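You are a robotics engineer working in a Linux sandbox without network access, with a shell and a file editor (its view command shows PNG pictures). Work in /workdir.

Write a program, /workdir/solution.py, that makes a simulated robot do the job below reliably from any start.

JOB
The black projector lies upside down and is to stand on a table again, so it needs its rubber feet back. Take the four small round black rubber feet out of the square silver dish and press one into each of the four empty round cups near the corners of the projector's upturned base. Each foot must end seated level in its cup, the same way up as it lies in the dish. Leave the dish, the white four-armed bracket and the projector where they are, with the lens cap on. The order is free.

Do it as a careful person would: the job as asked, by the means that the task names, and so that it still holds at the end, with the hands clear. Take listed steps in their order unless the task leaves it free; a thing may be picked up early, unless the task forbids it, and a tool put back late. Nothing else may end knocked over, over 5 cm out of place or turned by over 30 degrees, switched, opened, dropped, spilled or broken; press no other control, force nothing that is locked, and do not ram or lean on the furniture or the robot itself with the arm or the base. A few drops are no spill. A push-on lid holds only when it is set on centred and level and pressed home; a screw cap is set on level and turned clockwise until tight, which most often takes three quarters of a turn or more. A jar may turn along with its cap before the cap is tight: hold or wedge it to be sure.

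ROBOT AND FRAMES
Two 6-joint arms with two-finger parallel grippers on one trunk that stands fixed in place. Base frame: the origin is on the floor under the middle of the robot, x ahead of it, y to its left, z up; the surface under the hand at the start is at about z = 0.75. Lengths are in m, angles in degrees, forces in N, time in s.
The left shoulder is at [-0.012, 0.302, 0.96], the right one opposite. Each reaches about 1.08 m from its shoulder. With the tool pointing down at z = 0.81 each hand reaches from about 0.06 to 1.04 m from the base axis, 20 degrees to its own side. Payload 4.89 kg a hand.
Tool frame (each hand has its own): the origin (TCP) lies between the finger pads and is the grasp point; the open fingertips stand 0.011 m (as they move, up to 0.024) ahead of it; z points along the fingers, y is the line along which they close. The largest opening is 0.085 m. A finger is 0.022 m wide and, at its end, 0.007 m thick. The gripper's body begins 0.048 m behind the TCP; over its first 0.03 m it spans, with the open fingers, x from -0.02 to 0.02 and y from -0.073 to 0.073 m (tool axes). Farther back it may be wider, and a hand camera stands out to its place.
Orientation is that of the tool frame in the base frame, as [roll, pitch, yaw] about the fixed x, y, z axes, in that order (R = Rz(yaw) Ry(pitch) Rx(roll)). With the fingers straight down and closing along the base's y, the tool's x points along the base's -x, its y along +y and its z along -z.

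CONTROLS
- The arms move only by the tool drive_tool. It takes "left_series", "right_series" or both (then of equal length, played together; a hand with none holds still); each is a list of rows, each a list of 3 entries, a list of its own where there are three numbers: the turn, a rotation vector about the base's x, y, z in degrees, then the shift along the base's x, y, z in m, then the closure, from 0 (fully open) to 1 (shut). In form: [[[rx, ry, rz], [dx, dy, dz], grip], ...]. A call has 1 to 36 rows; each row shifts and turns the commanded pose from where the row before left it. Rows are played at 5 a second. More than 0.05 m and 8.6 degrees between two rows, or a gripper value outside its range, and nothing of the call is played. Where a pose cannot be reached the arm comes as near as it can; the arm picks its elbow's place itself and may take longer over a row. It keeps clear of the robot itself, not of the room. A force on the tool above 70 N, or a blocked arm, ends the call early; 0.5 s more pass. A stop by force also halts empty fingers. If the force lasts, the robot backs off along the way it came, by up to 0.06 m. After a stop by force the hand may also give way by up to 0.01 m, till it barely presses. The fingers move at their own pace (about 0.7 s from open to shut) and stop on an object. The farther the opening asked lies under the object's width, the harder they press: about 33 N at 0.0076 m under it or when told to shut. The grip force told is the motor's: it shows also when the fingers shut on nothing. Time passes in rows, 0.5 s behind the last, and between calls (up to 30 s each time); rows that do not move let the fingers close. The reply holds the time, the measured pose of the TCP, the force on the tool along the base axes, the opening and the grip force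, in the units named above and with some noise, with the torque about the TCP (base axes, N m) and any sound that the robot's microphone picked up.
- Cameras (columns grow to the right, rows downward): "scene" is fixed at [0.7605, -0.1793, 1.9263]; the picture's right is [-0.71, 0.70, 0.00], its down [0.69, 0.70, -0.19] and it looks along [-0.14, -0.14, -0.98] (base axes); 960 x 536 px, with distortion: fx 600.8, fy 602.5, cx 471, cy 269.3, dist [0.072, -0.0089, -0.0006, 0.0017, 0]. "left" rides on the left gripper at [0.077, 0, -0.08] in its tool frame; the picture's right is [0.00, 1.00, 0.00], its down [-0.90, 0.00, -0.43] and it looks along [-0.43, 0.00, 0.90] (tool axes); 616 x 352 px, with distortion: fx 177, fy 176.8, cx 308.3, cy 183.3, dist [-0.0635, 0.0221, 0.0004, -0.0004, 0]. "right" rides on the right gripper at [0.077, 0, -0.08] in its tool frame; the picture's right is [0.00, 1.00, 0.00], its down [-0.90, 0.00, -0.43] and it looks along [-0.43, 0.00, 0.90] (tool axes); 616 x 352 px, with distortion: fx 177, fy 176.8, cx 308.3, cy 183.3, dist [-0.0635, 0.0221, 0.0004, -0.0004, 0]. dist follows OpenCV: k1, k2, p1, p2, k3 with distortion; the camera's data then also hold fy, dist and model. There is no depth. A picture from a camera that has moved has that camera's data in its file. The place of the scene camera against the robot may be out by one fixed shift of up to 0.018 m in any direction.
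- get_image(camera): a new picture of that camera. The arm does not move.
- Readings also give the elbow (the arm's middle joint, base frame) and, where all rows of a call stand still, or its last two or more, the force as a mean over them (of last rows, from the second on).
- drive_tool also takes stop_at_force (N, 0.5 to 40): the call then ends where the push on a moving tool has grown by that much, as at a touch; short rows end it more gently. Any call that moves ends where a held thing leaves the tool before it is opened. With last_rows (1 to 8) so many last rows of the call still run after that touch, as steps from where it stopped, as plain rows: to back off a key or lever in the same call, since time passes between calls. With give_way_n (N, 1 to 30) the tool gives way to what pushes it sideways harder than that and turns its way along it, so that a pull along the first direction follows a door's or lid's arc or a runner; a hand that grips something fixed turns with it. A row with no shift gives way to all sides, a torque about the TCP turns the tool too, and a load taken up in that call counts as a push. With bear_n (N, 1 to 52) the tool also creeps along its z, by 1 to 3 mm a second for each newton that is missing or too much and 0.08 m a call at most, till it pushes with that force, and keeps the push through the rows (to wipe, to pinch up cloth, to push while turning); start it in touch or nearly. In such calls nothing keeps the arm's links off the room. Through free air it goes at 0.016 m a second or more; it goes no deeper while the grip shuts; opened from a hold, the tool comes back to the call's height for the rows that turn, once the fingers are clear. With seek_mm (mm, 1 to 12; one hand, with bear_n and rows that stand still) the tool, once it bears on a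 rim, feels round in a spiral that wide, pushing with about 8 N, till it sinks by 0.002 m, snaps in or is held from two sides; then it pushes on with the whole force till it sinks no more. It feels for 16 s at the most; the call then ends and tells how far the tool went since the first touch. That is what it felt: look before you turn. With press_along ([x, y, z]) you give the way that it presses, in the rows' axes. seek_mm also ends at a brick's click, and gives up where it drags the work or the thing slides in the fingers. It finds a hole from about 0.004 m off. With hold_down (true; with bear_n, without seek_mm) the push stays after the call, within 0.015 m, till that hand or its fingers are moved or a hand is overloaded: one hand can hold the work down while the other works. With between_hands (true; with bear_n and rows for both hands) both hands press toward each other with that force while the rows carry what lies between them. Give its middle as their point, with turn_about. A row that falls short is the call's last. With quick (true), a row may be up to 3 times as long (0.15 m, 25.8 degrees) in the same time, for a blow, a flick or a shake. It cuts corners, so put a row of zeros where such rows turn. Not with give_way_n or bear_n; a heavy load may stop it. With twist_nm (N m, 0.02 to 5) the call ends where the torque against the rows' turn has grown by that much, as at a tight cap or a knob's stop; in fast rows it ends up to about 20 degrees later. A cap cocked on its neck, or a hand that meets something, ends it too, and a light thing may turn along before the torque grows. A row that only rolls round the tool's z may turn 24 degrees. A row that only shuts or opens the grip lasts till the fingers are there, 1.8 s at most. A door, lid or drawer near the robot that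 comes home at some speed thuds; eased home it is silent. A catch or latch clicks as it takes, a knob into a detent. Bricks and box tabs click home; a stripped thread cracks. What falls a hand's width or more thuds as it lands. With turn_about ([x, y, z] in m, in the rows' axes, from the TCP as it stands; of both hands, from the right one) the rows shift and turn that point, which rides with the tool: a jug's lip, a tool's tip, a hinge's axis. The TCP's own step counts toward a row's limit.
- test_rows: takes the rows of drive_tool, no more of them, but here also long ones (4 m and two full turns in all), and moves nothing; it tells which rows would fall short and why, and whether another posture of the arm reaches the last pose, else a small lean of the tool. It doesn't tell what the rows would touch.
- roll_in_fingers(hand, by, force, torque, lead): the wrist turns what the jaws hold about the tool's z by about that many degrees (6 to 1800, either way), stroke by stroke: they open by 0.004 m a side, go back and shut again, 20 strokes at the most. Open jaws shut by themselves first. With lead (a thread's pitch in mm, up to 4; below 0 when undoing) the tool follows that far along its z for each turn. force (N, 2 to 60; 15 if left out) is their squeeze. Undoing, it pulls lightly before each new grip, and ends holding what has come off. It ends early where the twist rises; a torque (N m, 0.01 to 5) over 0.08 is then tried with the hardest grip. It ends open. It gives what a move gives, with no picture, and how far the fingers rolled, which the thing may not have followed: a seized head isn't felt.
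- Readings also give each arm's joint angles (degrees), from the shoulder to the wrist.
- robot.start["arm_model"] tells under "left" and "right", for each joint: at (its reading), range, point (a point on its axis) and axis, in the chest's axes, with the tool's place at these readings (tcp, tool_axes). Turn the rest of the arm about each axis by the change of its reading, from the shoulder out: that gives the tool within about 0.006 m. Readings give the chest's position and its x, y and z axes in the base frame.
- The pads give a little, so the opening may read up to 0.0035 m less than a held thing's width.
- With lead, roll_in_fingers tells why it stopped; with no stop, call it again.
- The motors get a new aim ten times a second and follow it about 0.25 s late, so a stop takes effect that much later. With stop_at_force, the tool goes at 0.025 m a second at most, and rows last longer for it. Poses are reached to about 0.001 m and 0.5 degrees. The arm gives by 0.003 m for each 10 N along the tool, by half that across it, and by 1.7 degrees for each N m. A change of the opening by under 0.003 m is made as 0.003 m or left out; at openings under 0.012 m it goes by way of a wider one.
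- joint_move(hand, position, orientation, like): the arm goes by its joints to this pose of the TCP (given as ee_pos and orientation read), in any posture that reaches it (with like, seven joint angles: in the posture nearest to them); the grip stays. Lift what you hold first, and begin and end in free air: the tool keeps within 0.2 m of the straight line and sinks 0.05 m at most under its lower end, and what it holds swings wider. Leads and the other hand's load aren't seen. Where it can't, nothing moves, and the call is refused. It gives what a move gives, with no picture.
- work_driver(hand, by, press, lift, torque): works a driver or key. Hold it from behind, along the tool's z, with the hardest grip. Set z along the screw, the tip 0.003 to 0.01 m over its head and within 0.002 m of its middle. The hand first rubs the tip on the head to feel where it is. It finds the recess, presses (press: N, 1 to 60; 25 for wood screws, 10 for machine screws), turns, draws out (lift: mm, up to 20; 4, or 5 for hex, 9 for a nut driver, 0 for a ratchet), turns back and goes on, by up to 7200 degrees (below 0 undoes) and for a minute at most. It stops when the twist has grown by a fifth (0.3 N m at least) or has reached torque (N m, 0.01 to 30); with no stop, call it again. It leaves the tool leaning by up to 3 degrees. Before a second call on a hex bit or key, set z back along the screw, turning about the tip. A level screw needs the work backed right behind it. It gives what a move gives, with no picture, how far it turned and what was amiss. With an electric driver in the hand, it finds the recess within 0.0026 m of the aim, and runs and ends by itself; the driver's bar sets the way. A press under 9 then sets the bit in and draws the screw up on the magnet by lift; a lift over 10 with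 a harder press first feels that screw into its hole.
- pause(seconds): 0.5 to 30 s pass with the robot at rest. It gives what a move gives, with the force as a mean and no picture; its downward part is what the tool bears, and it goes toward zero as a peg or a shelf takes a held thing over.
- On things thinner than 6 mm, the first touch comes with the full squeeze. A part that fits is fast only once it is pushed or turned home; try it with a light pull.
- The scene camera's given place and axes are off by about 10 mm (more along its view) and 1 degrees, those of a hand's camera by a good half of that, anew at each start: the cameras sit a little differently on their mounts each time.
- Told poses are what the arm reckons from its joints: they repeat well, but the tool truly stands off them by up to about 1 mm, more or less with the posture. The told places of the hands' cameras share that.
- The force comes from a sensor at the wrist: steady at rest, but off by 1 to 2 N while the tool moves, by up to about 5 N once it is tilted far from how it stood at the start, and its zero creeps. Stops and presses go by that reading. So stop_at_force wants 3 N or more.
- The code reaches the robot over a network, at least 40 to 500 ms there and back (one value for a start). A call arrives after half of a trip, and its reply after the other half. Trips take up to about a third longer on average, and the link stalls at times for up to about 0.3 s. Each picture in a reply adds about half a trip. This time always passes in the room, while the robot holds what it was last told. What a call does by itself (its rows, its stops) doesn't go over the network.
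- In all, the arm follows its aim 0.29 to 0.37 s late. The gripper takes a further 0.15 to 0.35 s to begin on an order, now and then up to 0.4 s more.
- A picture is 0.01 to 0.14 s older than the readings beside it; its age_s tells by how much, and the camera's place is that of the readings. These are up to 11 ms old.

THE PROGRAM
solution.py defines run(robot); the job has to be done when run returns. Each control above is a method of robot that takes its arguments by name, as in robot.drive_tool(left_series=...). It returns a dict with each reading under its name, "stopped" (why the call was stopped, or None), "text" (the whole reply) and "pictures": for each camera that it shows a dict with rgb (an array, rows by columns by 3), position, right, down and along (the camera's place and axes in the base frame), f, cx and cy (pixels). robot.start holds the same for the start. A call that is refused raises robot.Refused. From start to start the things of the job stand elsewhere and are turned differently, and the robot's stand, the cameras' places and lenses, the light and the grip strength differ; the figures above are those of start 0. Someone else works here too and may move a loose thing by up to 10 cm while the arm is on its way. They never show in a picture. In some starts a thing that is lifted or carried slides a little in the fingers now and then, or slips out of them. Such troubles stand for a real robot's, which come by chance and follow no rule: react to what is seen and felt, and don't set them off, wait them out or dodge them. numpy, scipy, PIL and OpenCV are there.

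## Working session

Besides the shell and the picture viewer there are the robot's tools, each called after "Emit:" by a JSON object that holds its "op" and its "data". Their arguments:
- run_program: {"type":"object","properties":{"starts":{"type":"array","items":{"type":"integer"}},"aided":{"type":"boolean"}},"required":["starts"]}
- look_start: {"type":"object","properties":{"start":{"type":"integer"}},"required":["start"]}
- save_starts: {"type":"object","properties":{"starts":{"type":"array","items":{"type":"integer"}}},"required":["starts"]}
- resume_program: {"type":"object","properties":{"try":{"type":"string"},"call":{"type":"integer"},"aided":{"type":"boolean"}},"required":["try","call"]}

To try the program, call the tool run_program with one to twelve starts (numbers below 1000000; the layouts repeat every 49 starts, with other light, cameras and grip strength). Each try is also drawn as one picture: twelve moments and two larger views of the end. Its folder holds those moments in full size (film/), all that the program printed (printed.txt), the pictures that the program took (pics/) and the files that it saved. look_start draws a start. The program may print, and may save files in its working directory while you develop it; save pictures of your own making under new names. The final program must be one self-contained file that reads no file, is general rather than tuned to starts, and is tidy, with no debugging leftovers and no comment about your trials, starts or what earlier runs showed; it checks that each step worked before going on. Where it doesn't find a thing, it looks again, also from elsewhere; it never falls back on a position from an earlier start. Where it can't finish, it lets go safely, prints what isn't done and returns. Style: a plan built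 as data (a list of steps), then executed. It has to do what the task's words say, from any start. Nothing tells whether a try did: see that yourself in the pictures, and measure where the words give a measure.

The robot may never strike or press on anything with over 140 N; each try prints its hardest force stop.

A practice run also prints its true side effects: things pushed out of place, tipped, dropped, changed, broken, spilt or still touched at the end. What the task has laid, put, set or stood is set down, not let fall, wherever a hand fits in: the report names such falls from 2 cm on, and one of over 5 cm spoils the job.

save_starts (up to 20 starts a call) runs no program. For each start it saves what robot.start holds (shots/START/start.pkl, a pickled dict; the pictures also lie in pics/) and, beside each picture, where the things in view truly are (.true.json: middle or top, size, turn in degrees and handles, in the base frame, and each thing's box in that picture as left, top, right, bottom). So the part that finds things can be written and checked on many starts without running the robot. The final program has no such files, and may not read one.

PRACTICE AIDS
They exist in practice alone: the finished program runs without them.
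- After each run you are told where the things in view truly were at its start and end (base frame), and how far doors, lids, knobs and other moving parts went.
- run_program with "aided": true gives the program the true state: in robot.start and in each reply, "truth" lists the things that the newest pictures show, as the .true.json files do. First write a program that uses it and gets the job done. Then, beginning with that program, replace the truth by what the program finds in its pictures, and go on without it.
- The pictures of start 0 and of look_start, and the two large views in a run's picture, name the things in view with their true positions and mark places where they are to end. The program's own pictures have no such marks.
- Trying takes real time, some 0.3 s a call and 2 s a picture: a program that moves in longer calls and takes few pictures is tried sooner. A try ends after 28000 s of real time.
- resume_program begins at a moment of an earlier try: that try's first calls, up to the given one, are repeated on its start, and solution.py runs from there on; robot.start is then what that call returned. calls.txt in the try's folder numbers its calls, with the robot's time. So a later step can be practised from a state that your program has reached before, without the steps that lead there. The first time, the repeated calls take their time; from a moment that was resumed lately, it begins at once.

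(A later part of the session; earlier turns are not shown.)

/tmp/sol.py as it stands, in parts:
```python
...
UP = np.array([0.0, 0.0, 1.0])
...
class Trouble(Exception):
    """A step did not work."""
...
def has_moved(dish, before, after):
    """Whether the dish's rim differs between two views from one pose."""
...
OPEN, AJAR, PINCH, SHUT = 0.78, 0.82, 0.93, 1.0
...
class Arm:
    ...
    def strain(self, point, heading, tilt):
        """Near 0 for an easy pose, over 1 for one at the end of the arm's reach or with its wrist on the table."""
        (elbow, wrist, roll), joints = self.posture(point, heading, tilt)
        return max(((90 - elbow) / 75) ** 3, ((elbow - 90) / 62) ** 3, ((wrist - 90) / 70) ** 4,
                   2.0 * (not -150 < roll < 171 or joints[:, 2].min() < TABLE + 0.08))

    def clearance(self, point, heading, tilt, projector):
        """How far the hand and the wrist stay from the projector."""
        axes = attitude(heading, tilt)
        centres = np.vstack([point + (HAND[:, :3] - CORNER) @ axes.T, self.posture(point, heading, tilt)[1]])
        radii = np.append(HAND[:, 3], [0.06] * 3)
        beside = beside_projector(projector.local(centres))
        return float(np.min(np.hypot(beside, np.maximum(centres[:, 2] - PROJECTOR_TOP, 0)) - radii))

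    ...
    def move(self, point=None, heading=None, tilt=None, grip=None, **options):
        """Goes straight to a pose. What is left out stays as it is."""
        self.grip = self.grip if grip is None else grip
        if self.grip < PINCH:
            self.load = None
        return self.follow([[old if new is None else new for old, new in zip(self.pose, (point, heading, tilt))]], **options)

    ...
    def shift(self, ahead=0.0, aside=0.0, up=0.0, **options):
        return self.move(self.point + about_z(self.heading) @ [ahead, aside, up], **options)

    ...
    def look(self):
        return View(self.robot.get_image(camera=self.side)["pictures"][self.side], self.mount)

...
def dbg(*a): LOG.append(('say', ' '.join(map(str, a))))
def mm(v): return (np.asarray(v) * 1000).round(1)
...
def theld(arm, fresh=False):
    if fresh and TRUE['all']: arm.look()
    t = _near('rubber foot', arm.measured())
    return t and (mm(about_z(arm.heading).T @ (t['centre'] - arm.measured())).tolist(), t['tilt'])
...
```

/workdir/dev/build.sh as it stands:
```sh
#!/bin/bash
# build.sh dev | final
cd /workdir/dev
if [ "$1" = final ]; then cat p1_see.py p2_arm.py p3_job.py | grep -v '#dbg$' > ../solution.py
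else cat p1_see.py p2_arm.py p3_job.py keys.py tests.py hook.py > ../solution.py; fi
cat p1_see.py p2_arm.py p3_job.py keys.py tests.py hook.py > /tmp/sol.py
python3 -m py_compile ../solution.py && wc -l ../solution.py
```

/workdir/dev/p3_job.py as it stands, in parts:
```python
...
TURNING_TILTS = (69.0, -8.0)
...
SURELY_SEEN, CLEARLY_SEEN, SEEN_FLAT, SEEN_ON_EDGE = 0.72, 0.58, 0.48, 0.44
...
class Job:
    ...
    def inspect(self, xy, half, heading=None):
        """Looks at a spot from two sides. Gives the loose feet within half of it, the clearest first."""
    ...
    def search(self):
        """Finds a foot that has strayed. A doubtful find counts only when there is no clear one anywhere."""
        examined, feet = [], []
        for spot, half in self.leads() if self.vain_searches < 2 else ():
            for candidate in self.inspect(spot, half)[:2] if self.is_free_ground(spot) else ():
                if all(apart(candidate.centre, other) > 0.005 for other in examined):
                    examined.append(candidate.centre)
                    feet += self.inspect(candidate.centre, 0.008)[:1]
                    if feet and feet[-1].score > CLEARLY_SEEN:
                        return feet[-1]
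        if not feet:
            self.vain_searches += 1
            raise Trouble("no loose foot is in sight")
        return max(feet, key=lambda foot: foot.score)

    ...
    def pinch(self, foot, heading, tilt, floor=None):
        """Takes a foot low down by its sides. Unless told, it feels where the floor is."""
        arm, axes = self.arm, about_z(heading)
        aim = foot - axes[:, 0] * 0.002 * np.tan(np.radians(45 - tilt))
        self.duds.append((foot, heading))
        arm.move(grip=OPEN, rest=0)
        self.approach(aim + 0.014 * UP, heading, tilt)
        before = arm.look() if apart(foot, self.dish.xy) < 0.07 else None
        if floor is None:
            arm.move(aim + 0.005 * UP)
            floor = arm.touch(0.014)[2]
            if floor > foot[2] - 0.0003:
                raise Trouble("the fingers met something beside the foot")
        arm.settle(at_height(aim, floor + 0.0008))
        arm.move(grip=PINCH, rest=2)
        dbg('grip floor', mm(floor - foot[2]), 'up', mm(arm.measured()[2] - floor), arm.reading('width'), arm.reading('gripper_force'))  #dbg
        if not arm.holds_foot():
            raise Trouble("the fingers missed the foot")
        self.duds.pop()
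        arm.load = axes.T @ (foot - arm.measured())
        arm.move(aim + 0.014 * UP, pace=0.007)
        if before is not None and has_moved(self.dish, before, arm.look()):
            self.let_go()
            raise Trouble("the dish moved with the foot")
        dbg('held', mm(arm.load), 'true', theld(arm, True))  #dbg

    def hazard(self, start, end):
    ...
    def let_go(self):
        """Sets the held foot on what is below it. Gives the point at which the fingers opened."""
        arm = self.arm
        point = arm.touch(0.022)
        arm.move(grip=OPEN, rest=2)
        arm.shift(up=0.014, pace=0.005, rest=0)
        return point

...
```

```bash
cd /workdir; cat /tmp/ed.py; cat > /tmp/e.py <<'E'
from ed import *
P='/workdir/dev/p3_job.py'
s=open(P).read()
def rep(a,b):
    global s
    assert s.count(a)==1,(a,s.count(a)); s=s.replace(a,b)
rep('''        arm.move(aim + 0.014 * UP, pace=0.007)
        if before is not None and has_moved(self.dish, before, arm.look()):
            self.let_go()
            raise Trouble("the dish moved with the foot")
        dbg('held', mm(arm.load), 'true', theld(arm, True))  #dbg
''','''        low = arm.point
        arm.move(aim + 0.014 * UP, pace=0.007)
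        if before is not None and has_moved(self.dish, before, arm.look()):
            self.peel(low)
            raise Trouble("the foot stuck to the dish and had to be peeled off")
        dbg('held', mm(arm.load), 'true', theld(arm, True))  #dbg

    def peel(self, low):
        """Sets the dish back, rocks the held foot till its sticky side comes away, and leaves it there."""
        arm, tilt = self.arm, self.arm.tilt
        arm.move(low, pace=0.005, yields=True)
        for lean in (min(tilt + 22, TURNING_TILTS[0]), tilt - 28, tilt):
            if arm.clearance(low, arm.heading, lean, self.projector) > 0.002 and arm.strain(low, arm.heading, lean) < 1.3:
                arm.move(tilt=lean, pace=0.02, yields=True)
        arm.move(grip=OPEN, rest=2)
        arm.shift(up=0.014, pace=0.007, rest=0)
''')
rep('''                    feet += self.inspect(candidate.centre, 0.008)[:1]
''','''                    feet += self.inspect(candidate.centre, 0.008)[:1] or [candidate] * (candidate.score > SURELY_SEEN)
''')
open(P,'w').write(s)
E
PYTHONPATH=/tmp python3 /tmp/e.py; sed -i 's/\[candidate\] \* (candidate.score > SURELY_SEEN)/[candidate] * int(candidate.score > SURELY_SEEN)/' dev/p3_job.py; printf 'TESTS = {}\nLIMIT = 2200\n' > dev/tests.py; dev/build.sh dev
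```

```text
def sub(s,a,b):
    assert s.count(a)==1,(s.count(a),a); return s.replace(a,b)
def between(s,a,b,new):
    assert s.count(a)==1,(s.count(a),a); i=s.index(a); j=s.index(b,i); return s[:i]+new+s[j:]
1433 ../solution.py
```

Emit:
{"op": "run_program", "data": {"starts": [14,15,17,18,19,20,21,22,23,25,26,27], "aided": true}}

```text
start 14: the program ran to its end; ended at 1276 s after 811 calls; force stops 0; side effects: none; picture: runs/031_start14/film.png
truly, at the start (base frame, m): lens side rear foot cup top [0.771, 0.369, 0.865], turned 3.0 degrees; lens side front foot cup top [0.779, 0.211, 0.865], turned 3.0 degrees; vent side rear foot cup top [0.542, 0.358, 0.865], turned 3.0 degrees; vent side front foot cup top [0.55, 0.2, 0.865], turned 3.0 degrees; screw dish middle [0.63, -0.05, 0.756], turned -90.0 degrees; projector middle [0.661, 0.268, 0.81], turned 3.0 degrees; lens cap middle [0.75, 0.116, 0.822], turned 3.0 degrees; ceiling bracket middle [1.256, -0.29, 0.775], turned -90.0 degrees; dust filter middle [0.518, 0.29, 0.817], turned 3.0 degrees; tilt foot middle [0.682, 0.173, 0.857], turned 3.0 degrees; focus ring middle [0.75, 0.126, 0.822], turned to 20.0 degrees (shut 0.0, open 120.0)
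truly, at the end (base frame, m): rubber foot middle [0.817, 0.391, 0.752], turned -150.0 degrees; lens side rear foot cup top [0.771, 0.369, 0.865], turned 3.0 degrees; rubber foot middle [0.778, 0.211, 0.868], turned 13.0 degrees; lens side front foot cup top [0.779, 0.211, 0.865], turned 3.0 degrees; rubber foot middle [0.543, 0.359, 0.868], turned -69.0 degrees; vent side rear foot cup top [0.543, 0.358, 0.865], turned 3.0 degrees; rubber foot middle [0.551, 0.2, 0.868], turned -66.0 degrees; vent side front foot cup top [0.55, 0.2, 0.865], turned 3.0 degrees; screw dish middle [0.63, -0.05, 0.756], turned -90.0 degrees; projector middle [0.662, 0.268, 0.81], turned 3.0 degrees; lens cap middle [0.751, 0.117, 0.822], turned 3.0 degrees; ceiling bracket middle [1.256, -0.29, 0.775], turned -90.0 degrees
truly, parts that move: focus ring turns from 0 (shut) to 120 (open) degrees: 20 at the start, 20 to 20 on the way, 20 at the end; console power button slides from 0 (shut) to 2 (open) mm: -0 at the start, -0 to -0 on the way, -0 at the end
regrip (lens side rear): left arm: the foot slipped out of the fingers.
fetch (lens side rear): no loose foot is in sight.
fetch (lens side rear): no loose foot is in sight.
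fetch (lens side rear): no loose foot is in sight.
fetch (lens side rear): no loose foot is in sight.
fetch (lens side rear): no loose foot is in sight.
fetch (lens side rear): no loose foot is in sight.
fetch (lens side rear): no loose foot is in sight.
fetch (lens side rear): no loose foot is in sight.
fetch (lens side rear): no loose foot is in sight.
Not done: no foot is seated in these cups: lens side rear.

start 15: the program ran to its end; ended at 575 s after 427 calls; force stops 0; side effects: none; picture: runs/031_start15/film.png
truly, at the start (base frame, m): lens side rear foot cup top [1.005, 0.139, 0.865], turned -34.0 degrees; lens side front foot cup top [0.917, 0.007, 0.865], turned -34.0 degrees; vent side rear foot cup top [0.814, 0.266, 0.865], turned -34.0 degrees; vent side front foot cup top [0.726, 0.134, 0.865], turned -34.0 degrees; screw dish middle [0.58, 0.0, 0.756], turned -90.0 degrees; projector middle [0.856, 0.123, 0.81], turned -34.0 degrees; lens cap middle [0.838, -0.052, 0.822], turned -34.0 degrees; ceiling bracket middle [1.206, -0.24, 0.775], turned -90.0 degrees; dust filter middle [0.754, 0.226, 0.817], turned -34.0 degrees
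truly, at the end (base frame, m): rubber foot middle [1.005, 0.139, 0.868], turned -37.0 degrees; lens side rear foot cup top [1.005, 0.139, 0.865], turned -34.0 degrees; rubber foot middle [0.916, 0.007, 0.868], turned -52.0 degrees; lens side front foot cup top [0.917, 0.007, 0.865], turned -34.0 degrees; rubber foot middle [0.813, 0.266, 0.868], turned -36.0 degrees; vent side rear foot cup top [0.814, 0.266, 0.865], turned -34.0 degrees; vent side front foot cup top [0.726, 0.134, 0.865], turned -34.0 degrees; screw dish middle [0.58, 0.0, 0.756], turned -90.0 degrees; projector middle [0.856, 0.122, 0.81], turned -34.0 degrees; lens cap middle [0.838, -0.052, 0.822], turned -34.0 degrees; ceiling bracket middle [1.206, -0.24, 0.775], turned -90.0 degrees
truly, parts that move: focus ring turns from 0 (shut) to 120 (open) degrees: 20 at the start, 20 to 20 on the way, 20 at the end; console power button slides from 0 (shut) to 2 (open) mm: -0 at the start, -0 to -0 on the way, -0 at the end; second bracket arm slides from -48 (shut) to 22 (open) mm: 0 at the start, 0 to 0 on the way, 0 at the end; inner pliers handle turns from 0 (shut) to 172 (open) degrees: -0 at the start, -0 to -0 on the way, -0 at the end; outer pliers handle turns from 0 (shut) to 172 (open) degrees: -0 at the start, -0 to -0 on the way, -0 at the end; first bracket arm slides from -46 (shut) to 24 (open) mm: -0 at the start, -0 to -0 on the way, -0 at the end
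All four feet are seated.

start 17: the program ran to its end; ended at 595 s after 407 calls; force stops 0; side effects: none; picture: runs/031_start17/film.png
truly, at the start (base frame, m): lens side rear foot cup top [0.8, 0.314, 0.865], turned -35.0 degrees; lens side front foot cup top [0.711, 0.183, 0.865], turned -35.0 degrees; vent side rear foot cup top [0.612, 0.443, 0.865], turned -35.0 degrees; vent side front foot cup top [0.522, 0.313, 0.865], turned -35.0 degrees; screw dish middle [0.58, -0.05, 0.756], turned -90.0 degrees; projector middle [0.652, 0.3, 0.81], turned -35.0 degrees; lens cap middle [0.631, 0.125, 0.822], turned -35.0 degrees; ceiling bracket middle [1.206, -0.29, 0.775], turned -90.0 degrees; dust filter middle [0.551, 0.404, 0.817], turned -35.0 degrees; tilt foot middle [0.61, 0.211, 0.857], turned -34.0 degrees; focus ring middle [0.636, 0.133, 0.822], turned to 20.0 degrees (shut 0.0, open 120.0)
truly, at the end (base frame, m): lens side rear foot cup top [0.8, 0.314, 0.865], turned -34.0 degrees; rubber foot middle [0.71, 0.183, 0.868], turned -5.0 degrees; lens side front foot cup top [0.711, 0.183, 0.865], turned -34.0 degrees; vent side rear foot cup top [0.612, 0.443, 0.865], turned -34.0 degrees; vent side front foot cup top [0.522, 0.313, 0.865], turned -34.0 degrees; screw dish middle [0.58, -0.05, 0.756], turned -90.0 degrees; projector middle [0.652, 0.3, 0.81], turned -34.0 degrees; lens cap middle [0.631, 0.125, 0.822], turned -34.0 degrees; ceiling bracket middle [1.206, -0.29, 0.775], turned -90.0 degrees; dust filter middle [0.551, 0.404, 0.817], turned -34.0 degrees
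truly, parts that move: focus ring turns from 0 (shut) to 120 (open) degrees: 20 at the start, 20 to 20 on the way, 20 at the end; console power button slides from 0 (shut) to 2 (open) mm: -0 at the start, -0 to -0 on the way, -0 at the end
All four feet are seated.

start 18: the program ran to its end; ended at 666 s after 443 calls; force stops 0; side effects: none; picture: runs/031_start18/film.png
truly, at the start (base frame, m): lens side rear foot cup top [1.067, 0.138, 0.865], turned -27.0 degrees; lens side front foot cup top [0.996, -0.004, 0.865], turned -27.0 degrees; vent side rear foot cup top [0.863, 0.241, 0.865], turned -27.0 degrees; vent side front foot cup top [0.792, 0.1, 0.865], turned -27.0 degrees; screw dish middle [0.58, 0.0, 0.756], turned -90.0 degrees; projector middle [0.922, 0.104, 0.81], turned -27.0 degrees; lens cap middle [0.924, -0.072, 0.822], turned -27.0 degrees; ceiling bracket middle [1.206, -0.24, 0.775], turned -90.0 degrees; dust filter middle [0.809, 0.194, 0.817], turned -27.0 degrees
truly, at the end (base frame, m): rubber foot middle [1.067, 0.137, 0.868], turned -47.0 degrees; lens side rear foot cup top [1.067, 0.138, 0.865], turned -27.0 degrees; rubber foot middle [0.996, -0.003, 0.868], turned -54.0 degrees; lens side front foot cup top [0.996, -0.004, 0.865], turned -27.0 degrees; rubber foot middle [0.863, 0.241, 0.868], turned -36.0 degrees; vent side rear foot cup top [0.863, 0.241, 0.865], turned -27.0 degrees; vent side front foot cup top [0.792, 0.1, 0.865], turned -27.0 degrees; screw dish middle [0.58, 0.0, 0.756], turned -90.0 degrees; projector middle [0.922, 0.104, 0.81], turned -27.0 degrees; lens cap middle [0.924, -0.072, 0.822], turned -27.0 degrees; ceiling bracket middle [1.206, -0.24, 0.775],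 turned -90.0 degrees
truly, parts that move: focus ring turns from 0 (shut) to 120 (open) degrees: 20 at the start, 20 to 20 on the way, 20 at the end; console power button slides from 0 (shut) to 2 (open) mm: -0 at the start, -0 to -0 on the way, -0 at the end; second bracket arm slides from -48 (shut) to 22 (open) mm: 0 at the start, 0 to 0 on the way, 0 at the end; inner pliers handle turns from 0 (shut) to 172 (open) degrees: -0 at the start, -0 to -0 on the way, -0 at the end; outer pliers handle turns from 0 (shut) to 172 (open) degrees: -0 at the start, -0 to -0 on the way, -0 at the end; first bracket arm slides from -46 (shut) to 24 (open) mm: -0 at the start, -0 to -0 on the way, -0 at the end
All four feet are seated.

start 19: the program ran to its end; ended at 583 s after 442 calls; force stops 0; side effects: none; picture: runs/031_start19/film.png
truly, at the start (base frame, m): lens side rear foot cup top [1.046, 0.088, 0.865], turned -50.0 degrees; lens side front foot cup top [0.925, -0.014, 0.865], turned -50.0 degrees; vent side rear foot cup top [0.899, 0.263, 0.865], turned -50.0 degrees; vent side front foot cup top [0.778, 0.161, 0.865], turned -50.0 degrees; screw dish middle [0.58, 0.0, 0.756], turned -90.0 degrees; projector middle [0.899, 0.113, 0.81], turned -50.0 degrees; lens cap middle [0.833, -0.049, 0.822], turned -50.0 degrees; ceiling bracket middle [1.206, -0.24, 0.775], turned -90.0 degrees; focus ring middle [0.84, -0.043, 0.822], turned to 20.0 degrees (shut 0.0, open 120.0); tilt foot middle [0.836, 0.039, 0.857], turned -50.0 degrees
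truly, at the end (base frame, m): rubber foot middle [1.047, 0.089, 0.868], turned -50.0 degrees; lens side rear foot cup top [1.047, 0.088, 0.865], turned -50.0 degrees; rubber foot middle [0.926, -0.014, 0.868], turned -54.0 degrees; lens side front foot cup top [0.925, -0.014, 0.865], turned -50.0 degrees; rubber foot middle [0.899, 0.263, 0.868], turned -32.0 degrees; vent side rear foot cup top [0.899, 0.263, 0.865], turned -50.0 degrees; rubber foot middle [0.778, 0.161, 0.868], turned -31.0 degrees; vent side front foot cup top [0.778, 0.161, 0.865], turned -50.0 degrees; screw dish middle [0.58, 0.0, 0.756], turned -90.0 degrees; projector middle [0.9, 0.113, 0.81], turned -50.0 degrees; lens cap middle [0.833, -0.049, 0.822], turned -50.0 degrees; ceiling bracket middle [1.206, -0.24, 0.775], turned -90.0 degrees
truly, parts that move: focus ring turns from 0 (shut) to 120 (open) degrees: 20 at the start, 20 to 20 on the way, 20 at the end; console power button slides from 0 (shut) to 2 (open) mm: -0 at the start, -0 to -0 on the way, -0 at the end; second bracket arm slides from -48 (shut) to 22 (open) mm: 0 at the start, 0 to 0 on the way, 0 at the end; second arm pivot turns from -60 (shut) to 40 (open) degrees: -0 at the start, -0 to -0 on the way, -0 at the end; inner pliers handle turns from 0 (shut) to 172 (open) degrees: -0 at the start, -0 to -0 on the way, -0 at the end; outer pliers handle turns from 0 (shut) to 172 (open) degrees: -0 at the start, -0 to -0 on the way, -0 at the end; first bracket arm slides from -46 (shut) to 24 (open) mm: -0 at the start, -0 to -0 on the way, -0 at the end
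All four feet are seated.

start 20: the program ran to its end; ended at 611 s after 446 calls; force stops 0; side effects: none; picture: runs/031_start20/film.png
truly, at the start (base frame, m): lens side rear foot cup top [0.661, -0.186, 0.865], turned 177.0 degrees; lens side front foot cup top [0.668, -0.027, 0.865], turned 177.0 degrees; vent side rear foot cup top [0.89, -0.196, 0.865], turned 177.0 degrees; vent side front foot cup top [0.897, -0.037, 0.865], turned 177.0 degrees; screw dish middle [0.53, -0.05, 0.756], turned -90.0 degrees; projector middle [0.78, -0.095, 0.81], turned 177.0 degrees; lens cap middle [0.705, 0.064, 0.822], turned 177.0 degrees; ceiling bracket middle [1.156, -0.29, 0.775], turned -90.0 degrees; focus ring middle [0.705, 0.054, 0.822], turned to 20.0 degrees (shut 0.0, open 120.0); tilt foot middle [0.768, 0.002, 0.857], turned 177.0 degrees
truly, at the end (base frame, m): rubber foot middle [0.661, -0.186, 0.868], turned -78.0 degrees; lens side rear foot cup top [0.661, -0.186, 0.865], turned 177.0 degrees; lens side front foot cup top [0.668, -0.027, 0.865], turned 177.0 degrees; rubber foot middle [0.889, -0.196, 0.868], turned -74.0 degrees; vent side rear foot cup top [0.89, -0.196, 0.865], turned 177.0 degrees; vent side front foot cup top [0.897, -0.038, 0.865], turned 177.0 degrees; screw dish middle [0.529, -0.05, 0.756], turned -90.0 degrees; projector middle [0.78, -0.095, 0.81], turned 177.0 degrees; lens cap middle [0.705, 0.064, 0.822], turned 177.0 degrees; ceiling bracket middle [1.156, -0.29, 0.775], turned -90.0 degrees
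truly, parts that move: focus ring turns from 0 (shut) to 120 (open) degrees: 20 at the start, 20 to 20 on the way, 20 at the end; console power button slides from 0 (shut) to 2 (open) mm: -0 at the start, -0 to -0 on the way, -0 at the end; inner pliers handle turns from 0 (shut) to 172 (open) degrees: -0 at the start, -0 to -0 on the way, -0 at the end; outer pliers handle turns from 0 (shut) to 172 (open) degrees: -0 at the start, -0 to -0 on the way, -0 at the end; first bracket arm slides from -46 (shut) to 24 (open) mm: -0 at the start, -0 to -0 on the way, -0 at the end; first arm pivot turns from -60 (shut) to 40 (open) degrees: -0 at the start, -0 to -0 on the way, -0 at the end; second bracket arm slides from -48 (shut) to 22 (open) mm: 0 at the start, 0 to 0 on the way, 0 at the end
All four feet are seated.

start 21: the program ran to its end; ended at 1504 s after 1106 calls; force stops 0; side effects: none; picture: runs/031_start21/film.png
truly, at the start (base frame, m): rubber foot middle [0.598, -0.018, 0.756], turned -90.0 degrees; lens side rear foot cup top [0.969, 0.049, 0.865], turned -77.0 degrees; rubber foot middle [0.562, -0.018, 0.756], turned -90.0 degrees; lens side front foot cup top [0.814, 0.013, 0.865], turned -77.0 degrees; rubber foot middle [0.598, 0.018, 0.756], turned -90.0 degrees; vent side rear foot cup top [0.918, 0.272, 0.865], turned -77.0 degrees; rubber foot middle [0.562, 0.018, 0.756], turned -90.0 degrees; vent side front foot cup top [0.763, 0.236, 0.865], turned -77.0 degrees; screw dish middle [0.58, 0.0, 0.756], turned -90.0 degrees; projector middle [0.85, 0.139, 0.81], turned -77.0 degrees; lens cap middle [0.716, 0.025, 0.822], turned -77.0 degrees; ceiling bracket middle [1.206, -0.24, 0.775], turned -90.0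 degrees; tilt foot middle [0.759, 0.102, 0.857], turned -77.0 degrees; focus ring middle [0.726, 0.027, 0.822], turned to 20.0 degrees (shut 0.0, open 120.0); dust filter middle [0.847, 0.284, 0.817], turned -77.0 degrees
truly, at the end (base frame, m): rubber foot middle [0.969, 0.049, 0.868], turned -11.0 degrees; lens side rear foot cup top [0.969, 0.049, 0.865], turned -77.0 degrees; rubber foot middle [0.814, 0.014, 0.868], turned -51.0 degrees; lens side front foot cup top [0.814, 0.013, 0.865], turned -77.0 degrees; rubber foot middle [0.918, 0.272, 0.868], turned -39.0 degrees; vent side rear foot cup top [0.918, 0.272, 0.865], turned -77.0 degrees; rubber foot middle [0.764, 0.236, 0.868], turned 133.0 degrees; vent side front foot cup top [0.763, 0.236, 0.865], turned -77.0 degrees; screw dish middle [0.58, 0.0, 0.756], turned -90.0 degrees; projector middle [0.85, 0.139, 0.81], turned -77.0 degrees; lens cap middle [0.717, 0.025, 0.822], turned -77.0 degrees; ceiling bracket middle [1.206, -0.24, 0.775], turned -90.0 degrees
truly, parts that move: focus ring turns from 0 (shut) to 120 (open) degrees: 20 at the start, 20 to 20 on the way, 20 at the end; console power button slides from 0 (shut) to 2 (open) mm: -0 at the start, -0 to -0 on the way, -0 at the end; inner pliers handle turns from 0 (shut) to 172 (open) degrees: -0 at the start, -0 to -0 on the way, -0 at the end; outer pliers handle turns from 0 (shut) to 172 (open) degrees: -0 at the start, -0 to -0 on the way, -0 at the end
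carry (lens side rear): left arm: the foot slipped out of the fingers.
carry (vent side front): left arm: the foot slipped out of the fingers.
fetch (lens side rear): the fingers met something beside the foot.
fetch (vent side front): left arm: the foot slipped out of the fingers.
fetch (vent side front): the fingers met something beside the foot.
fetch (vent side front): left arm: it fell short of its aim.
measure (vent side front): left arm: it fell short of its aim.
fetch (vent side front): nothing was under the fingers.
fetch (vent side front): the fingers met something beside the foot.
All four feet are seated.

start 22: the program ran to its end; ended at 643 s after 400 calls; force stops 0; side effects: none; picture: runs/031_start22/film.png
truly, at the start (base frame, m): lens side rear foot cup top [0.794, 0.277, 0.865], turned -12.0 degrees; lens side front foot cup top [0.762, 0.122, 0.865], turned -12.0 degrees; vent side rear foot cup top [0.57, 0.323, 0.865], turned -12.0 degrees; vent side front foot cup top [0.538, 0.168, 0.865], turned -12.0 degrees; screw dish middle [0.53, -0.1, 0.756], turned -90.0 degrees; projector middle [0.663, 0.206, 0.81], turned -12.0 degrees; lens cap middle [0.712, 0.037, 0.822], turned -12.0 degrees; ceiling bracket middle [1.156, -0.34, 0.775], turned -90.0 degrees; dust filter middle [0.53, 0.264, 0.817], turned -12.0 degrees; tilt foot middle [0.659, 0.109, 0.857], turned -12.0 degrees; focus ring middle [0.714, 0.047, 0.822], turned to 20.0 degrees (shut 0.0, open 120.0)
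truly, at the end (base frame, m): rubber foot middle [0.795, 0.277, 0.868], turned 173.0 degrees; lens side rear foot cup top [0.794, 0.277, 0.865], turned -12.0 degrees; rubber foot middle [0.763, 0.121, 0.868], turned 179.0 degrees; lens side front foot cup top [0.762, 0.122, 0.865], turned -12.0 degrees; rubber foot middle [0.571, 0.322, 0.868], turned -178.0 degrees; vent side rear foot cup top [0.57, 0.323, 0.865], turned -12.0 degrees; rubber foot middle [0.538, 0.167, 0.868], turned 177.0 degrees; vent side front foot cup top [0.538, 0.168, 0.865], turned -12.0 degrees; screw dish middle [0.53, -0.1, 0.756], turned -90.0 degrees; projector middle [0.663, 0.206, 0.81], turned -12.0 degrees; lens cap middle [0.712, 0.037, 0.822], turned -12.0 degrees; ceiling bracket middle [1.156, -0.34, 0.775], turned -90.0 degrees
truly, parts that move: focus ring turns from 0 (shut) to 120 (open) degrees: 20 at the start, 20 to 20 on the way, 20 at the end; console power button slides from 0 (shut) to 2 (open) mm: -0 at the start, -0 to -0 on the way, -0 at the end; inner pliers handle turns from 0 (shut) to 172 (open) degrees: -0 at the start, -0 to -0 on the way, -0 at the end; outer pliers handle turns from 0 (shut) to 172 (open) degrees: -0 at the start, -0 to -0 on the way, -0 at the end
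All four feet are seated.

start 23: the program ran to its end; ended at 566 s after 443 calls; force stops 0; side effects: none; picture: runs/031_start23/film.png
truly, at the start (base frame, m): lens side rear foot cup top [0.97, 0.031, 0.865], turned -29.0 degrees; lens side front foot cup top [0.894, -0.108, 0.865], turned -29.0 degrees; vent side rear foot cup top [0.77, 0.141, 0.865], turned -29.0 degrees; vent side front foot cup top [0.693, 0.002, 0.865], turned -29.0 degrees; screw dish middle [0.53, -0.05, 0.756], turned -90.0 degrees; projector middle [0.824, 0.002, 0.81], turned -29.0 degrees; lens cap middle [0.821, -0.174, 0.822], turned -29.0 degrees; ceiling bracket middle [1.156, -0.29, 0.775], turned -90.0 degrees; dust filter middle [0.713, 0.096, 0.817], turned -29.0 degrees; tilt foot middle [0.791, -0.09, 0.857], turned -29.0 degrees; focus ring middle [0.825, -0.165, 0.822], turned to 20.0 degrees (shut 0.0, open 120.0)
truly, at the end (base frame, m): rubber foot middle [0.971, 0.031, 0.868], turned -59.0 degrees; lens side rear foot cup top [0.971, 0.031, 0.865], turned -29.0 degrees; rubber foot middle [0.895, -0.108, 0.868], turned -39.0 degrees; lens side front foot cup top [0.895, -0.108, 0.865], turned -29.0 degrees; vent side rear foot cup top [0.77, 0.141, 0.865], turned -29.0 degrees; vent side front foot cup top [0.694, 0.001, 0.865], turned -29.0 degrees; screw dish middle [0.53, -0.05, 0.756], turned -90.0 degrees; projector middle [0.825, 0.002, 0.81], turned -29.0 degrees; lens cap middle [0.822, -0.174, 0.822], turned -29.0 degrees; ceiling bracket middle [1.156, -0.29, 0.775], turned -90.0 degrees
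truly, parts that move: focus ring turns from 0 (shut) to 120 (open) degrees: 20 at the start, 20 to 20 on the way, 20 at the end; console power button slides from 0 (shut) to 2 (open) mm: -0 at the start, -0 to -0 on the way, -0 at the end; second bracket arm slides from -48 (shut) to 22 (open) mm: 0 at the start, 0 to 0 on the way, 0 at the end; second arm pivot turns from -60 (shut) to 40 (open) degrees: -0 at the start, -0 to -0 on the way, -0 at the end; first bracket arm slides from -46 (shut) to 24 (open) mm: -0 at the start, -0 to -0 on the way, -0 at the end; inner pliers handle turns from 0 (shut) to 172 (open) degrees: -0 at the start, -0 to -0 on the way, -0 at the end; outer pliers handle turns from 0 (shut) to 172 (open) degrees: -0 at the start, -0 to -0 on the way, -0 at the end
insert (lens side front): left arm: the foot slipped out of the fingers.
All four feet are seated.

start 25: the program ran to its end; ended at 613 s after 441 calls; force stops 0; side effects: none; picture: runs/031_start25/film.png
truly, at the start (base frame, m): lens side rear foot cup top [0.888, -0.072, 0.865], turned -115.0 degrees; lens side front foot cup top [0.744, -0.006, 0.865], turned -115.0 degrees; vent side rear foot cup top [0.983, 0.136, 0.865], turned -115.0 degrees; vent side front foot cup top [0.839, 0.202, 0.865], turned -115.0 degrees; screw dish middle [0.58, -0.05, 0.756], turned -90.0 degrees; projector middle [0.848, 0.072, 0.81], turned -115.0 degrees; lens cap middle [0.673, 0.063, 0.822], turned -115.0 degrees; ceiling bracket middle [1.206, -0.29, 0.775], turned -90.0 degrees; tilt foot middle [0.754, 0.098, 0.857], turned -115.0 degrees; focus ring middle [0.682, 0.059, 0.822], turned to 20.0 degrees (shut 0.0, open 120.0)
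truly, at the end (base frame, m): rubber foot middle [0.888, -0.072, 0.868], turned -58.0 degrees; lens side rear foot cup top [0.888, -0.072, 0.865], turned -115.0 degrees; rubber foot middle [0.744, -0.005, 0.868], turned -70.0 degrees; lens side front foot cup top [0.744, -0.006, 0.865], turned -115.0 degrees; rubber foot middle [0.984, 0.136, 0.868], turned 163.0 degrees; vent side rear foot cup top [0.983, 0.135, 0.865], turned -115.0 degrees; rubber foot middle [0.839, 0.202, 0.868], turned 172.0 degrees; vent side front foot cup top [0.839, 0.202, 0.865], turned -115.0 degrees; screw dish middle [0.58, -0.05, 0.756], turned -90.0 degrees; projector middle [0.848, 0.072, 0.81], turned -115.0 degrees; lens cap middle [0.673, 0.063, 0.822], turned -115.0 degrees; ceiling bracket middle [1.206, -0.29, 0.775], turned -90.0 degrees
truly, parts that move: focus ring turns from 0 (shut) to 120 (open) degrees: 20 at the start, 20 to 20 on the way, 20 at the end; console power button slides from 0 (shut) to 2 (open) mm: -0 at the start, -0 to -0 on the way, -0 at the end; inner pliers handle turns from 0 (shut) to 172 (open) degrees: -0 at the start, -0 to -0 on the way, -0 at the end; outer pliers handle turns from 0 (shut) to 172 (open) degrees: -0 at the start, -0 to -0 on the way, -0 at the end; first bracket arm slides from -46 (shut) to 24 (open) mm: -0 at the start, -0 to -0 on the way, -0 at the end; second bracket arm slides from -48 (shut) to 22 (open) mm: 0 at the start, 0 to 0 on the way, 0 at the end
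All four feet are seated.

start 26: the program ran to its end; ended at 781 s after 469 calls; force stops 0; side effects: none; picture: runs/031_start26/film.png
truly, at the start (base frame, m): lens side rear foot cup top [0.79, 0.309, 0.865], turned -26.0 degrees; lens side front foot cup top [0.722, 0.166, 0.865], turned -26.0 degrees; vent side rear foot cup top [0.584, 0.407, 0.865], turned -26.0 degrees; vent side front foot cup top [0.516, 0.264, 0.865], turned -26.0 degrees; screw dish middle [0.58, 0.0, 0.756], turned -90.0 degrees; projector middle [0.646, 0.271, 0.81], turned -26.0 degrees; lens cap middle [0.653, 0.096, 0.822], turned -26.0 degrees; ceiling bracket middle [1.206, -0.24, 0.775], turned -90.0 degrees; dust filter middle [0.53, 0.359, 0.817], turned -26.0 degrees; tilt foot middle [0.619, 0.178, 0.857], turned -26.0 degrees; focus ring middle [0.657, 0.105, 0.822], turned to 20.0 degrees (shut 0.0, open 120.0)
truly, at the end (base frame, m): lens side rear foot cup top [0.79, 0.309, 0.865], turned -26.0 degrees; lens side front foot cup top [0.722, 0.166, 0.865], turned -26.0 degrees; vent side rear foot cup top [0.584, 0.408, 0.865], turned -26.0 degrees; vent side front foot cup top [0.516, 0.264, 0.865], turned -26.0 degrees; screw dish middle [0.58, 0.0, 0.756], turned -90.0 degrees; projector middle [0.646, 0.272, 0.81], turned -26.0 degrees; lens cap middle [0.652, 0.096, 0.822], turned -26.0 degrees; ceiling bracket middle [1.206, -0.24, 0.775], turned -90.0 degrees; dust filter middle [0.53, 0.359, 0.817], turned -26.0 degrees
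truly, parts that move: focus ring turns from 0 (shut) to 120 (open) degrees: 20 at the start, 20 to 20 on the way, 20 at the end; console power button slides from 0 (shut) to 2 (open) mm: -0 at the start, -0 to -0 on the way, -0 at the end; inner pliers handle turns from 0 (shut) to 172 (open) degrees: -0 at the start, -0 to -0 on the way, -0 at the end; outer pliers handle turns from 0 (shut) to 172 (open) degrees: -0 at the start, -0 to -0 on the way, -0 at the end
insert (vent side front): right arm: the foot slipped out of the fingers.
All four feet are seated.

start 27: the program ran to its end; ended at 519 s after 443 calls; force stops 0; side effects: none; picture: runs/031_start27/film.png
truly, at the start (base frame, m): rubber foot middle [0.598, -0.018, 0.756], turned -90.0 degrees; lens side rear foot cup top [0.928, -0.087, 0.865], turned -124.0 degrees; rubber foot middle [0.562, -0.018, 0.756], turned -90.0 degrees; lens side front foot cup top [0.797, 0.002, 0.865], turned -124.0 degrees; rubber foot middle [0.598, 0.018, 0.756], turned -90.0 degrees; vent side rear foot cup top [1.057, 0.102, 0.865], turned -124.0 degrees; rubber foot middle [0.562, 0.018, 0.756], turned -90.0 degrees; vent side front foot cup top [0.926, 0.191, 0.865], turned -124.0 degrees; screw dish middle [0.58, 0.0, 0.756], turned -90.0 degrees; projector middle [0.913, 0.062, 0.81], turned -124.0 degrees; lens cap middle [0.739, 0.082, 0.822], turned -124.0 degrees; ceiling bracket middle [1.206, -0.24, 0.775], turned -90.0 degrees; focus ring middle [0.747, 0.076, 0.822], turned to 20.0 degrees (shut 0.0, open 120.0); tilt foot middle [0.825, 0.103, 0.857], turned -124.0 degrees
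truly, at the end (base frame, m): rubber foot middle [0.928, -0.087, 0.868], turned -66.0 degrees; lens side rear foot cup top [0.928, -0.087, 0.865], turned -124.0 degrees; rubber foot middle [0.797, 0.003, 0.868], turned -54.0 degrees; lens side front foot cup top [0.797, 0.002, 0.865], turned -124.0 degrees; rubber foot middle [1.057, 0.103, 0.868], turned -47.0 degrees; vent side rear foot cup top [1.057, 0.102, 0.865], turned -124.0 degrees; rubber foot middle [0.926, 0.192, 0.868], turned -27.0 degrees; vent side front foot cup top [0.926, 0.192, 0.865], turned -124.0 degrees; screw dish middle [0.58, 0.0, 0.756], turned -90.0 degrees; projector middle [0.913, 0.062, 0.81], turned -124.0 degrees; lens cap middle [0.739, 0.082, 0.822], turned -124.0 degrees; ceiling bracket middle [1.206, -0.24, 0.775], turned -90.0 degrees
truly, parts that move: focus ring turns from 0 (shut) to 120 (open) degrees: 20 at the start, 20 to 20 on the way, 20 at the end; console power button slides from 0 (shut) to 2 (open) mm: -0 at the start, -0 to -0 on the way, -0 at the end; inner pliers handle turns from 0 (shut) to 172 (open) degrees: -0 at the start, -0 to -0 on the way, -0 at the end
All four feet are seated.
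```

```bash
cd /workdir; for s in 14 23 26; do echo "## $s"; grep -B9 -A1 -m1 "^TROUBLE" runs/031_start$s/dbg.txt | sed 's/np.float64//g' | cut -c1-230; done; for d in runs/031_*; do echo -n "$(basename $d) "; grep "^END" $d/dbg.txt | grep -o "0\.[0-9]*\], [0-9]*" | tr '\n' ';'; grep "^grip" $d/dbg.txt | awk '{print $NF}' | sort -n | sed -n '1p;$p' | tr '\n' ' '; echo; done
```

```text
## 14
held [0.1 0.3 0.9] true ([1.2, 0.1, 0.9], 0)
== carry lens side rear 100.7
  cup [-0.2, 1.9] vs guess [-0.2 -0. ] 3.4 1.0
  held ([1.0, -0.9, 1.1], 0) 20.2
== regrip lens side rear 117.2
  ledge 0.97 [0.6, 1.6, 1.6] guess [0.1, 0.8, 1.6] bright 64 139
grip floor -1.3 up 1.4 0.0096 21.4
SOUND [('heard', 'thud')] 150.6
STOP stopped in row 3 (left hand): the held thing left the tool; the commanded pose is now the measured one [-0.   0.3 -4.4] 0.0031
TROUBLE regrip left arm: the foot slipped out of the fingers at [0.7604 0.338  0.8707] [([0.648, -0.068, 0.756], 0), ([0.648, -0.032, 0.756], 0), ([0.612, -0.032, 0.756], 0)]
== measure lens side front 153.6
## 23
== carry lens side front 190.7
  cup [-0.4, 0.4] vs guess [ 0.1 -0.3] 3.4 1.0
  held ([0.5, -0.1, 2.2], 0) 11.2
== regrip lens side front 202.7
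  ledge 0.87 [-0.9, 1.1, 1.6] guess [-0.2, 0.6, 1.6] bright 38 101
grip floor -1.6 up 1.1 0.0097 21.8
held [0.6 0.  0.5] true ([1.6, 0.0, 1.1], 1)
== insert lens side front 225.4
STOP stopped in row 8 (left hand): the held thing left the tool; the commanded pose is now the measured one [-0.3  0.1  5.6] 0.0067
TROUBLE insert left arm: the foot slipped out of the fingers at [ 0.8917 -0.107   0.8697] [([0.971, 0.031, 0.868], 0), ([0.895, -0.11, 0.87], 43)]
== measure vent side rear 236.1
## 26
== carry vent side front 642.0
  cup [-1.6, 0.1] vs guess [-0.2  0.3] 3.5 1.0
  held ([-1.0, 0.2, 1.3], 1) 26.1
== regrip vent side front 659.2
  ledge 0.9 [-0.9, -0.4, 1.6] guess [0.9, 0.4, 1.6] bright 82 153
grip floor -1.3 up 1.2 0.0096 27.1
held [0.5 0.2 0.1] true ([0.8, 0.1, 0.1], 3)
== insert vent side front 692.9
STOP stopped in row 8 (right hand): the held thing left the tool; the commanded pose is now the measured one [1.5 1.3 6. ] 0.0016
TROUBLE insert right arm: the foot slipped out of the fingers at [0.5153 0.2624 0.8707] [([0.79, 0.309, 0.868], 0), ([0.721, 0.166, 0.868], 0), ([0.583, 0.407, 0.868], 0), ([0.516, 0.265, 0.868], 0)]
== measure vent side front 707.7
031_start14 0.752], 180;0.868], 0;0.868], 0;0.868], 0;19.1 21.7 
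031_start15 0.868], 0;0.868], 0;0.868], 0;19.6 22.1 
031_start17 0.868], 0;13.4 22.0 
031_start18 0.868], 0;0.868], 0;0.868], 0;26.0 27.3 
031_start19 0.868], 0;0.868], 0;0.868], 0;0.868], 0;20.4 23.4 
031_start20 0.868], 0;12.8 25.0 
031_start21 0.868], 0;0.868], 0;0.868], 0;0.868], 0;17.9 21.2 
031_start22 0.868], 0;0.868], 0;0.868], 0;0.868], 0;10.6 19.9 
031_start23 0.868], 0;11.1 21.8 
031_start25 0.868], 0;0.868], 0;0.868], 0;0.868], 0;10.6 20.0 
031_start26 0.868], 0;0.868], 0;0.868], 0;24.8 27.1 
031_start27 0.868], 0;0.868], 0;0.868], 0;0.868], 0;21.9 24.4 
```

```bash
cd /workdir; grep -v "dish score\|^  cup\|^projector\|^dish\|  cal\|level\|^moved\|  held" runs/031_start21/dbg.txt | sed 's/np.float64//g' | cut -c1-210 | sed -n '4,140p'
```

```text
== measure lens side rear 36.4
== fetch lens side rear 53.9
foot 2 [0.4, 0.2, 0.3] 5.0 0.94
grip floor -2.1 up 0.5 0.01 19.9
held [0.7 0.3 1.5] true ([0.9, -0.5, 1.4], 1)
== carry lens side rear 81.3
SOUND [('heard', 'thud')] 85.1
STOP stopped in row 8 (left hand): the held thing left the tool; the commanded pose is now the measured one [-83.  -23.1   0.3] 0.0052
TROUBLE carry left arm: the foot slipped out of the fingers at [0.734  0.0546 0.8773] [([0.598, -0.018, 0.756], 0), ([0.562, -0.018, 0.756], 0), ([0.602, 0.034, 0.757], 0), ([0.562, 0.018, 0.756], 0)]
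== measure lens side front 87.6
== fetch lens side front 103.2
foot 2 [0.4, 0.1, 0.3] 5.1 0.96
grip floor -2.0 up 0.9 0.0104 20.2
held [-0.   0.   1.1] true ([0.3, -0.6, 1.5], 0)
== carry lens side front 123.9
== regrip lens side front 133.1
  ledge 0.93 [0.7, 0.5, 1.6] guess [0.5, 0.3, 1.6] bright 69 141
  unsettled [-0.1  0.5 -0.5]
grip floor -1.3 up 1.6 0.01 17.9
held [-0.2  0.4 -0.3] true ([-0.3, -0.6, -0.2], 0)
== insert lens side front 162.4
  try 0 0 over rim -0.0 ([-0.3, -0.5, 0.5], 0)
== press lens side front 179.9
  released ([0.0, 1.0, 3.0], 0) True
  pressed 42.2 [-6.9  2.8 40. ]
  heights [-0.  -0.2] ([0.0, 1.0, 3.0], 0)
== measure vent side rear 207.5
== fetch vent side rear 222.8
foot 2 [0.7, 0.5, 0.3] 5.0 0.94
grip floor -2.0 up 0.4 0.01 19.8
held [ 0.5 -0.   1.6] true ([1.2, 0.2, 1.7], 1)
== carry vent side rear 244.2
== regrip vent side rear 254.2
  ledge 0.97 [0.8, 0.9, 1.6] guess [-0.5, 1.1, 1.6] bright 68 141
grip floor -1.2 up 1.0 0.01 19.4
held [ 0.5 -0.3  0.2] true ([-0.3, -0.4, 0.7], 0)
== insert vent side rear 272.8
  unsettled [ 0.  -0.6 -0.8]
  try 0 0 over rim 0.1 ([0.0, 0.3, 0.3], 0)
== press vent side rear 292.2
  released ([0.0, 1.0, 3.0], 0) True
  pressed 43.2 [-7.9  1.6 40.8]
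  heights [-0.1 -0.4] ([0.0, 1.0, 3.0], 0)
== measure vent side front 320.2
== fetch vent side front 335.5
foot 1 [0.7, 0.2, 0.3] 5.1 1.0
grip floor -2.0 up 1.1 0.0104 20.3
held [0.4 0.4 0.9] true ([0.5, -0.4, 1.4], 0)
== carry vent side front 360.4
STOP stopped in row 10 (left hand): the held thing left the tool; the commanded pose is now the measured one [-0.5 -1.2 -0.4] 0.006
TROUBLE carry left arm: the foot slipped out of the fingers at [0.7369 0.2473 0.8766] [([0.602, 0.034, 0.757], 0), ([0.814, 0.014, 0.868], 0), ([0.918, 0.273, 0.868], 0), ([0.723, 0.221, 0.848], 176)]
== measure lens side rear 367.7
== fetch lens side rear 383.2
  inspect [0.7369 0.2473 0.847 ] 0.06 [('F', 0.9100000262260437, 0, [0.9, -0.7, -1.5])]
  inspect [0.7239 0.2203 0.847 ] 0.008 [('F', 0.8399999737739563, 0, [0.9, -0.2, -3.5])]
  bench 0.57 [0. 0.] 240
  way 0.74 30 -47 40.0
TROUBLE fetch the fingers met something beside the foot at [0.7234 0.2209 0.8474] [([0.602, 0.034, 0.757], 0), ([0.814, 0.014, 0.868], 0), ([0.918, 0.273, 0.868], 0), ([0.723, 0.221, 0.848], 176)]
== measure vent side front 414.1
== fetch vent side front 428.5
  inspect [0.7237 0.2209 0.847 ] 0.06 [('F', 0.9100000262260437, 0, [1.2, -0.1, -1.5])]
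  inspect [0.7242 0.2209 0.847 ] 0.008 [('F', 0.8799999952316284, 0, [0.2, 0.9, 0.5])]
  bench 0.57 [0. 0.] 240
  way 0.11 12 -29 40.0
grip floor -1.6 up 0.9 0.0096 21.2
held [ 0.6 -0.3  0.7] true ([0.5, -0.2, -0.0], 177)
STOP stopped in row 6 (left hand): the held thing left the tool; the commanded pose is now the measured one [ 99.  157.1   2. ] 0.0056
TROUBLE fetch left arm: the foot slipped out of the fingers at [0.681  0.1551 0.879 ] [([0.602, 0.034, 0.757], 0), ([0.814, 0.014, 0.868], 0), ([0.918, 0.272, 0.868], 0), ([0.646, 0.025, 0.755], 91)]
== measure lens side rear 468.4
== fetch lens side rear 483.0
  inspect [0.681  0.1551 0.75  ] 0.06 []
  inspect [0.7232 0.2219 0.847 ] 0.06 []
  inspect [0.7369 0.2473 0.847 ] 0.06 []
  inspect [0.734  0.0546 0.847 ] 0.06 []
  inspect [ 0.584  -0.002   0.7538] 0.06 [('F', 0.7200000286102295, 1, [0.0, 0.0, -0.7]), ('E', 0.55, 1, [-68.0, -69.0, -4.5])]
  inspect [0.602  0.034  0.7538] 0.008 [('F', 0.699999988079071, 1, [0.0, 0.0, -0.7])]
  way 0.26 50 -85 40.0
  lies 4.9 40.0 ([-0.1, -0.2, -2.7], 0) None
  way 0.26 50 -85 40.0
grip floor -1.6 up 0.7 0.0104 20.3
held [0.4 0.2 0.9] true ([0.3, 0.1, 1.5], 0)
== carry lens side rear 579.3
== regrip lens side rear 591.0
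  ledge 0.96 [1.1, 0.5, 1.6] guess [0.6, 0.2, 1.6] bright 56 141
grip floor -1.3 up 0.9 0.0104 18.9
held [0.1 0.5 0.4] true ([0.2, -0.1, 0.8], 1)
== insert lens side rear 609.3
  try 0 0 over rim -0.2 ([0.0, -0.4, 0.7], 1)
== press lens side rear 622.8
  released ([0.0, 0.0, 3.0], 0) True
  pressed 44.6 [-7.4  3.3 42.1]
  heights [-0.2 -0. ] ([0.0, 0.0, 3.0], 0)
== measure vent side front 652.4
== fetch vent side front 668.2
  inspect [0.602  0.034  0.7538] 0.06 [('E', 0.44, 1, [-137.0, 107.0, -2.5])]
  inspect [0.56  0.051 0.75 ] 0.008 []
  inspect [0.681  0.1551 0.75  ] 0.06 []
  inspect [0.7232 0.2219 0.847 ] 0.06 []
  inspect [0.7369 0.2473 0.847 ] 0.06 []
  inspect [0.734  0.0546 0.847 ] 0.06 [('F', 0.49000000953674316, 1, [-31.0, 84.1, -9.5])]
  inspect [0.783  0.0981 0.8586] 0.008 []
  inspect [ 0.582  -0.002   0.7538] 0.06 []
  inspect [0.7202 0.075  0.75  ] 0.03 []
  inspect [ 0.7031 -0.0584  0.75  ] 0.03 [('E', 0.69, 1, [1.1, 0.6, -2.5])]
  inspect [ 0.6981 -0.0554  0.75  ] 0.008 [('E', 0.61, 1, [1.1, 0.6, -2.5])]
  way 0.93 270 -307 40.0
  lies 9.7 40.0 ([124.6, -51.1, 108.3], 0) [0.7071 0.7071 0.    ]
  inspect [ 0.6981 -0.0554  0.75  ] 0.06 [('F', 0.6499999761581421, 1, [0.1, 0.1, -2.5])]
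  inspect [ 0.6961 -0.0549  0.75  ] 0.008 [('F', 0.5, 1, [0.6, 0.1, -2.5])]
  inspect [0.602  0.034  0.7538] 0.06 [('E', 0.45, 1, [-136.0, 106.0, -2.5])]
  inspect [0.56  0.051 0.75 ] 0.008 []
  inspect [0.681  0.1551 0.75  ] 0.06 []
  inspect [0.7232 0.2219 0.847 ] 0.06 []
  inspect [0.7369 0.2473 0.847 ] 0.06 []
  inspect [0.734  0.0546 0.847 ] 0.06 [('F', 0.47999998927116394, 1, [-30.0, 84.1, -11.5])]
  inspect [0.784  0.0981 0.8586] 0.008 []
  inspect [ 0.584  -0.002   0.7538] 0.06 []
  inspect [0.7202 0.0751 0.75  ] 0.03 []
  inspect [ 0.7001 -0.0538  0.75  ] 0.03 [('F', 0.6200000047683716, 1, [1.1, 0.7, -2.5])]
  inspect [0.8645 0.1595 0.8586] 0.03 []
  inspect [0.8917 0.1432 0.8586] 0.03 []
  inspect [0.8549 0.1446 0.8586] 0.03 []
  inspect [0.7587 0.2206 0.8586] 0.07 []
  inspect [0.8854 0.2496 0.8586] 0.07 [('F', 0.49000000953674316, 1, [-92.6, -45.9, -7.5]), ('F', 0.47999998927116394, 1, [-27.6, -93.4, -7.5])]
  inspect [0.8254 0.2271 0.8586] 0.008 []
  inspect [0.8904 0.1796 0.8586] 0.008 []
  inspect [0.781  0.1231 0.8586] 0.07 [('F', 0.5099999904632568, 1, [-31.0, 85.1, -9.5])]
  inspect [0.9078 0.1522 0.8586] 0.07 [('F', 0.8100000023841858, 0, [-41.2, 108.2, -1.5]), ('F', 0.7599999904632568, 0, [-30.2, 102.2, -17.5]), ('F', 0.699999988079071, 0, [-7.2, 33.2, 0.5])]
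  inspect [0.9278 0.1572 0.8586] 0.008 [('F', 0.5, 0, [10.3, -115.3, 4.5])]
  inspect [0.9388 0.1512 0.8586] 0.008 []
  bench 0.58 [0. 0.] 240
  way 2.09 20 -37 40.0
TROUBLE fetch the fingers met something beside the foot at [0.9385 0.1516 0.8592] [([0.969, 0.049, 0.868], 0), ([0.814, 0.014, 0.868], 0), ([0.918, 0.272, 0.868], 0)]
== measure vent side front 997.2
== fetch vent side front 1011.9
  inspect [0.9386 0.1513 0.8586] 0.06 [('F', 0.7900000214576721, 0, [12.1, -113.2, 0.5]), ('F', 0.7699999809265137, 0, [-31.9, 99.3, -21.5])]
  inspect [0.9301 0.1588 0.8586] 0.008 [('F', 0.550000011920929, 0, [-40.9, 107.8, 4.5])]
```

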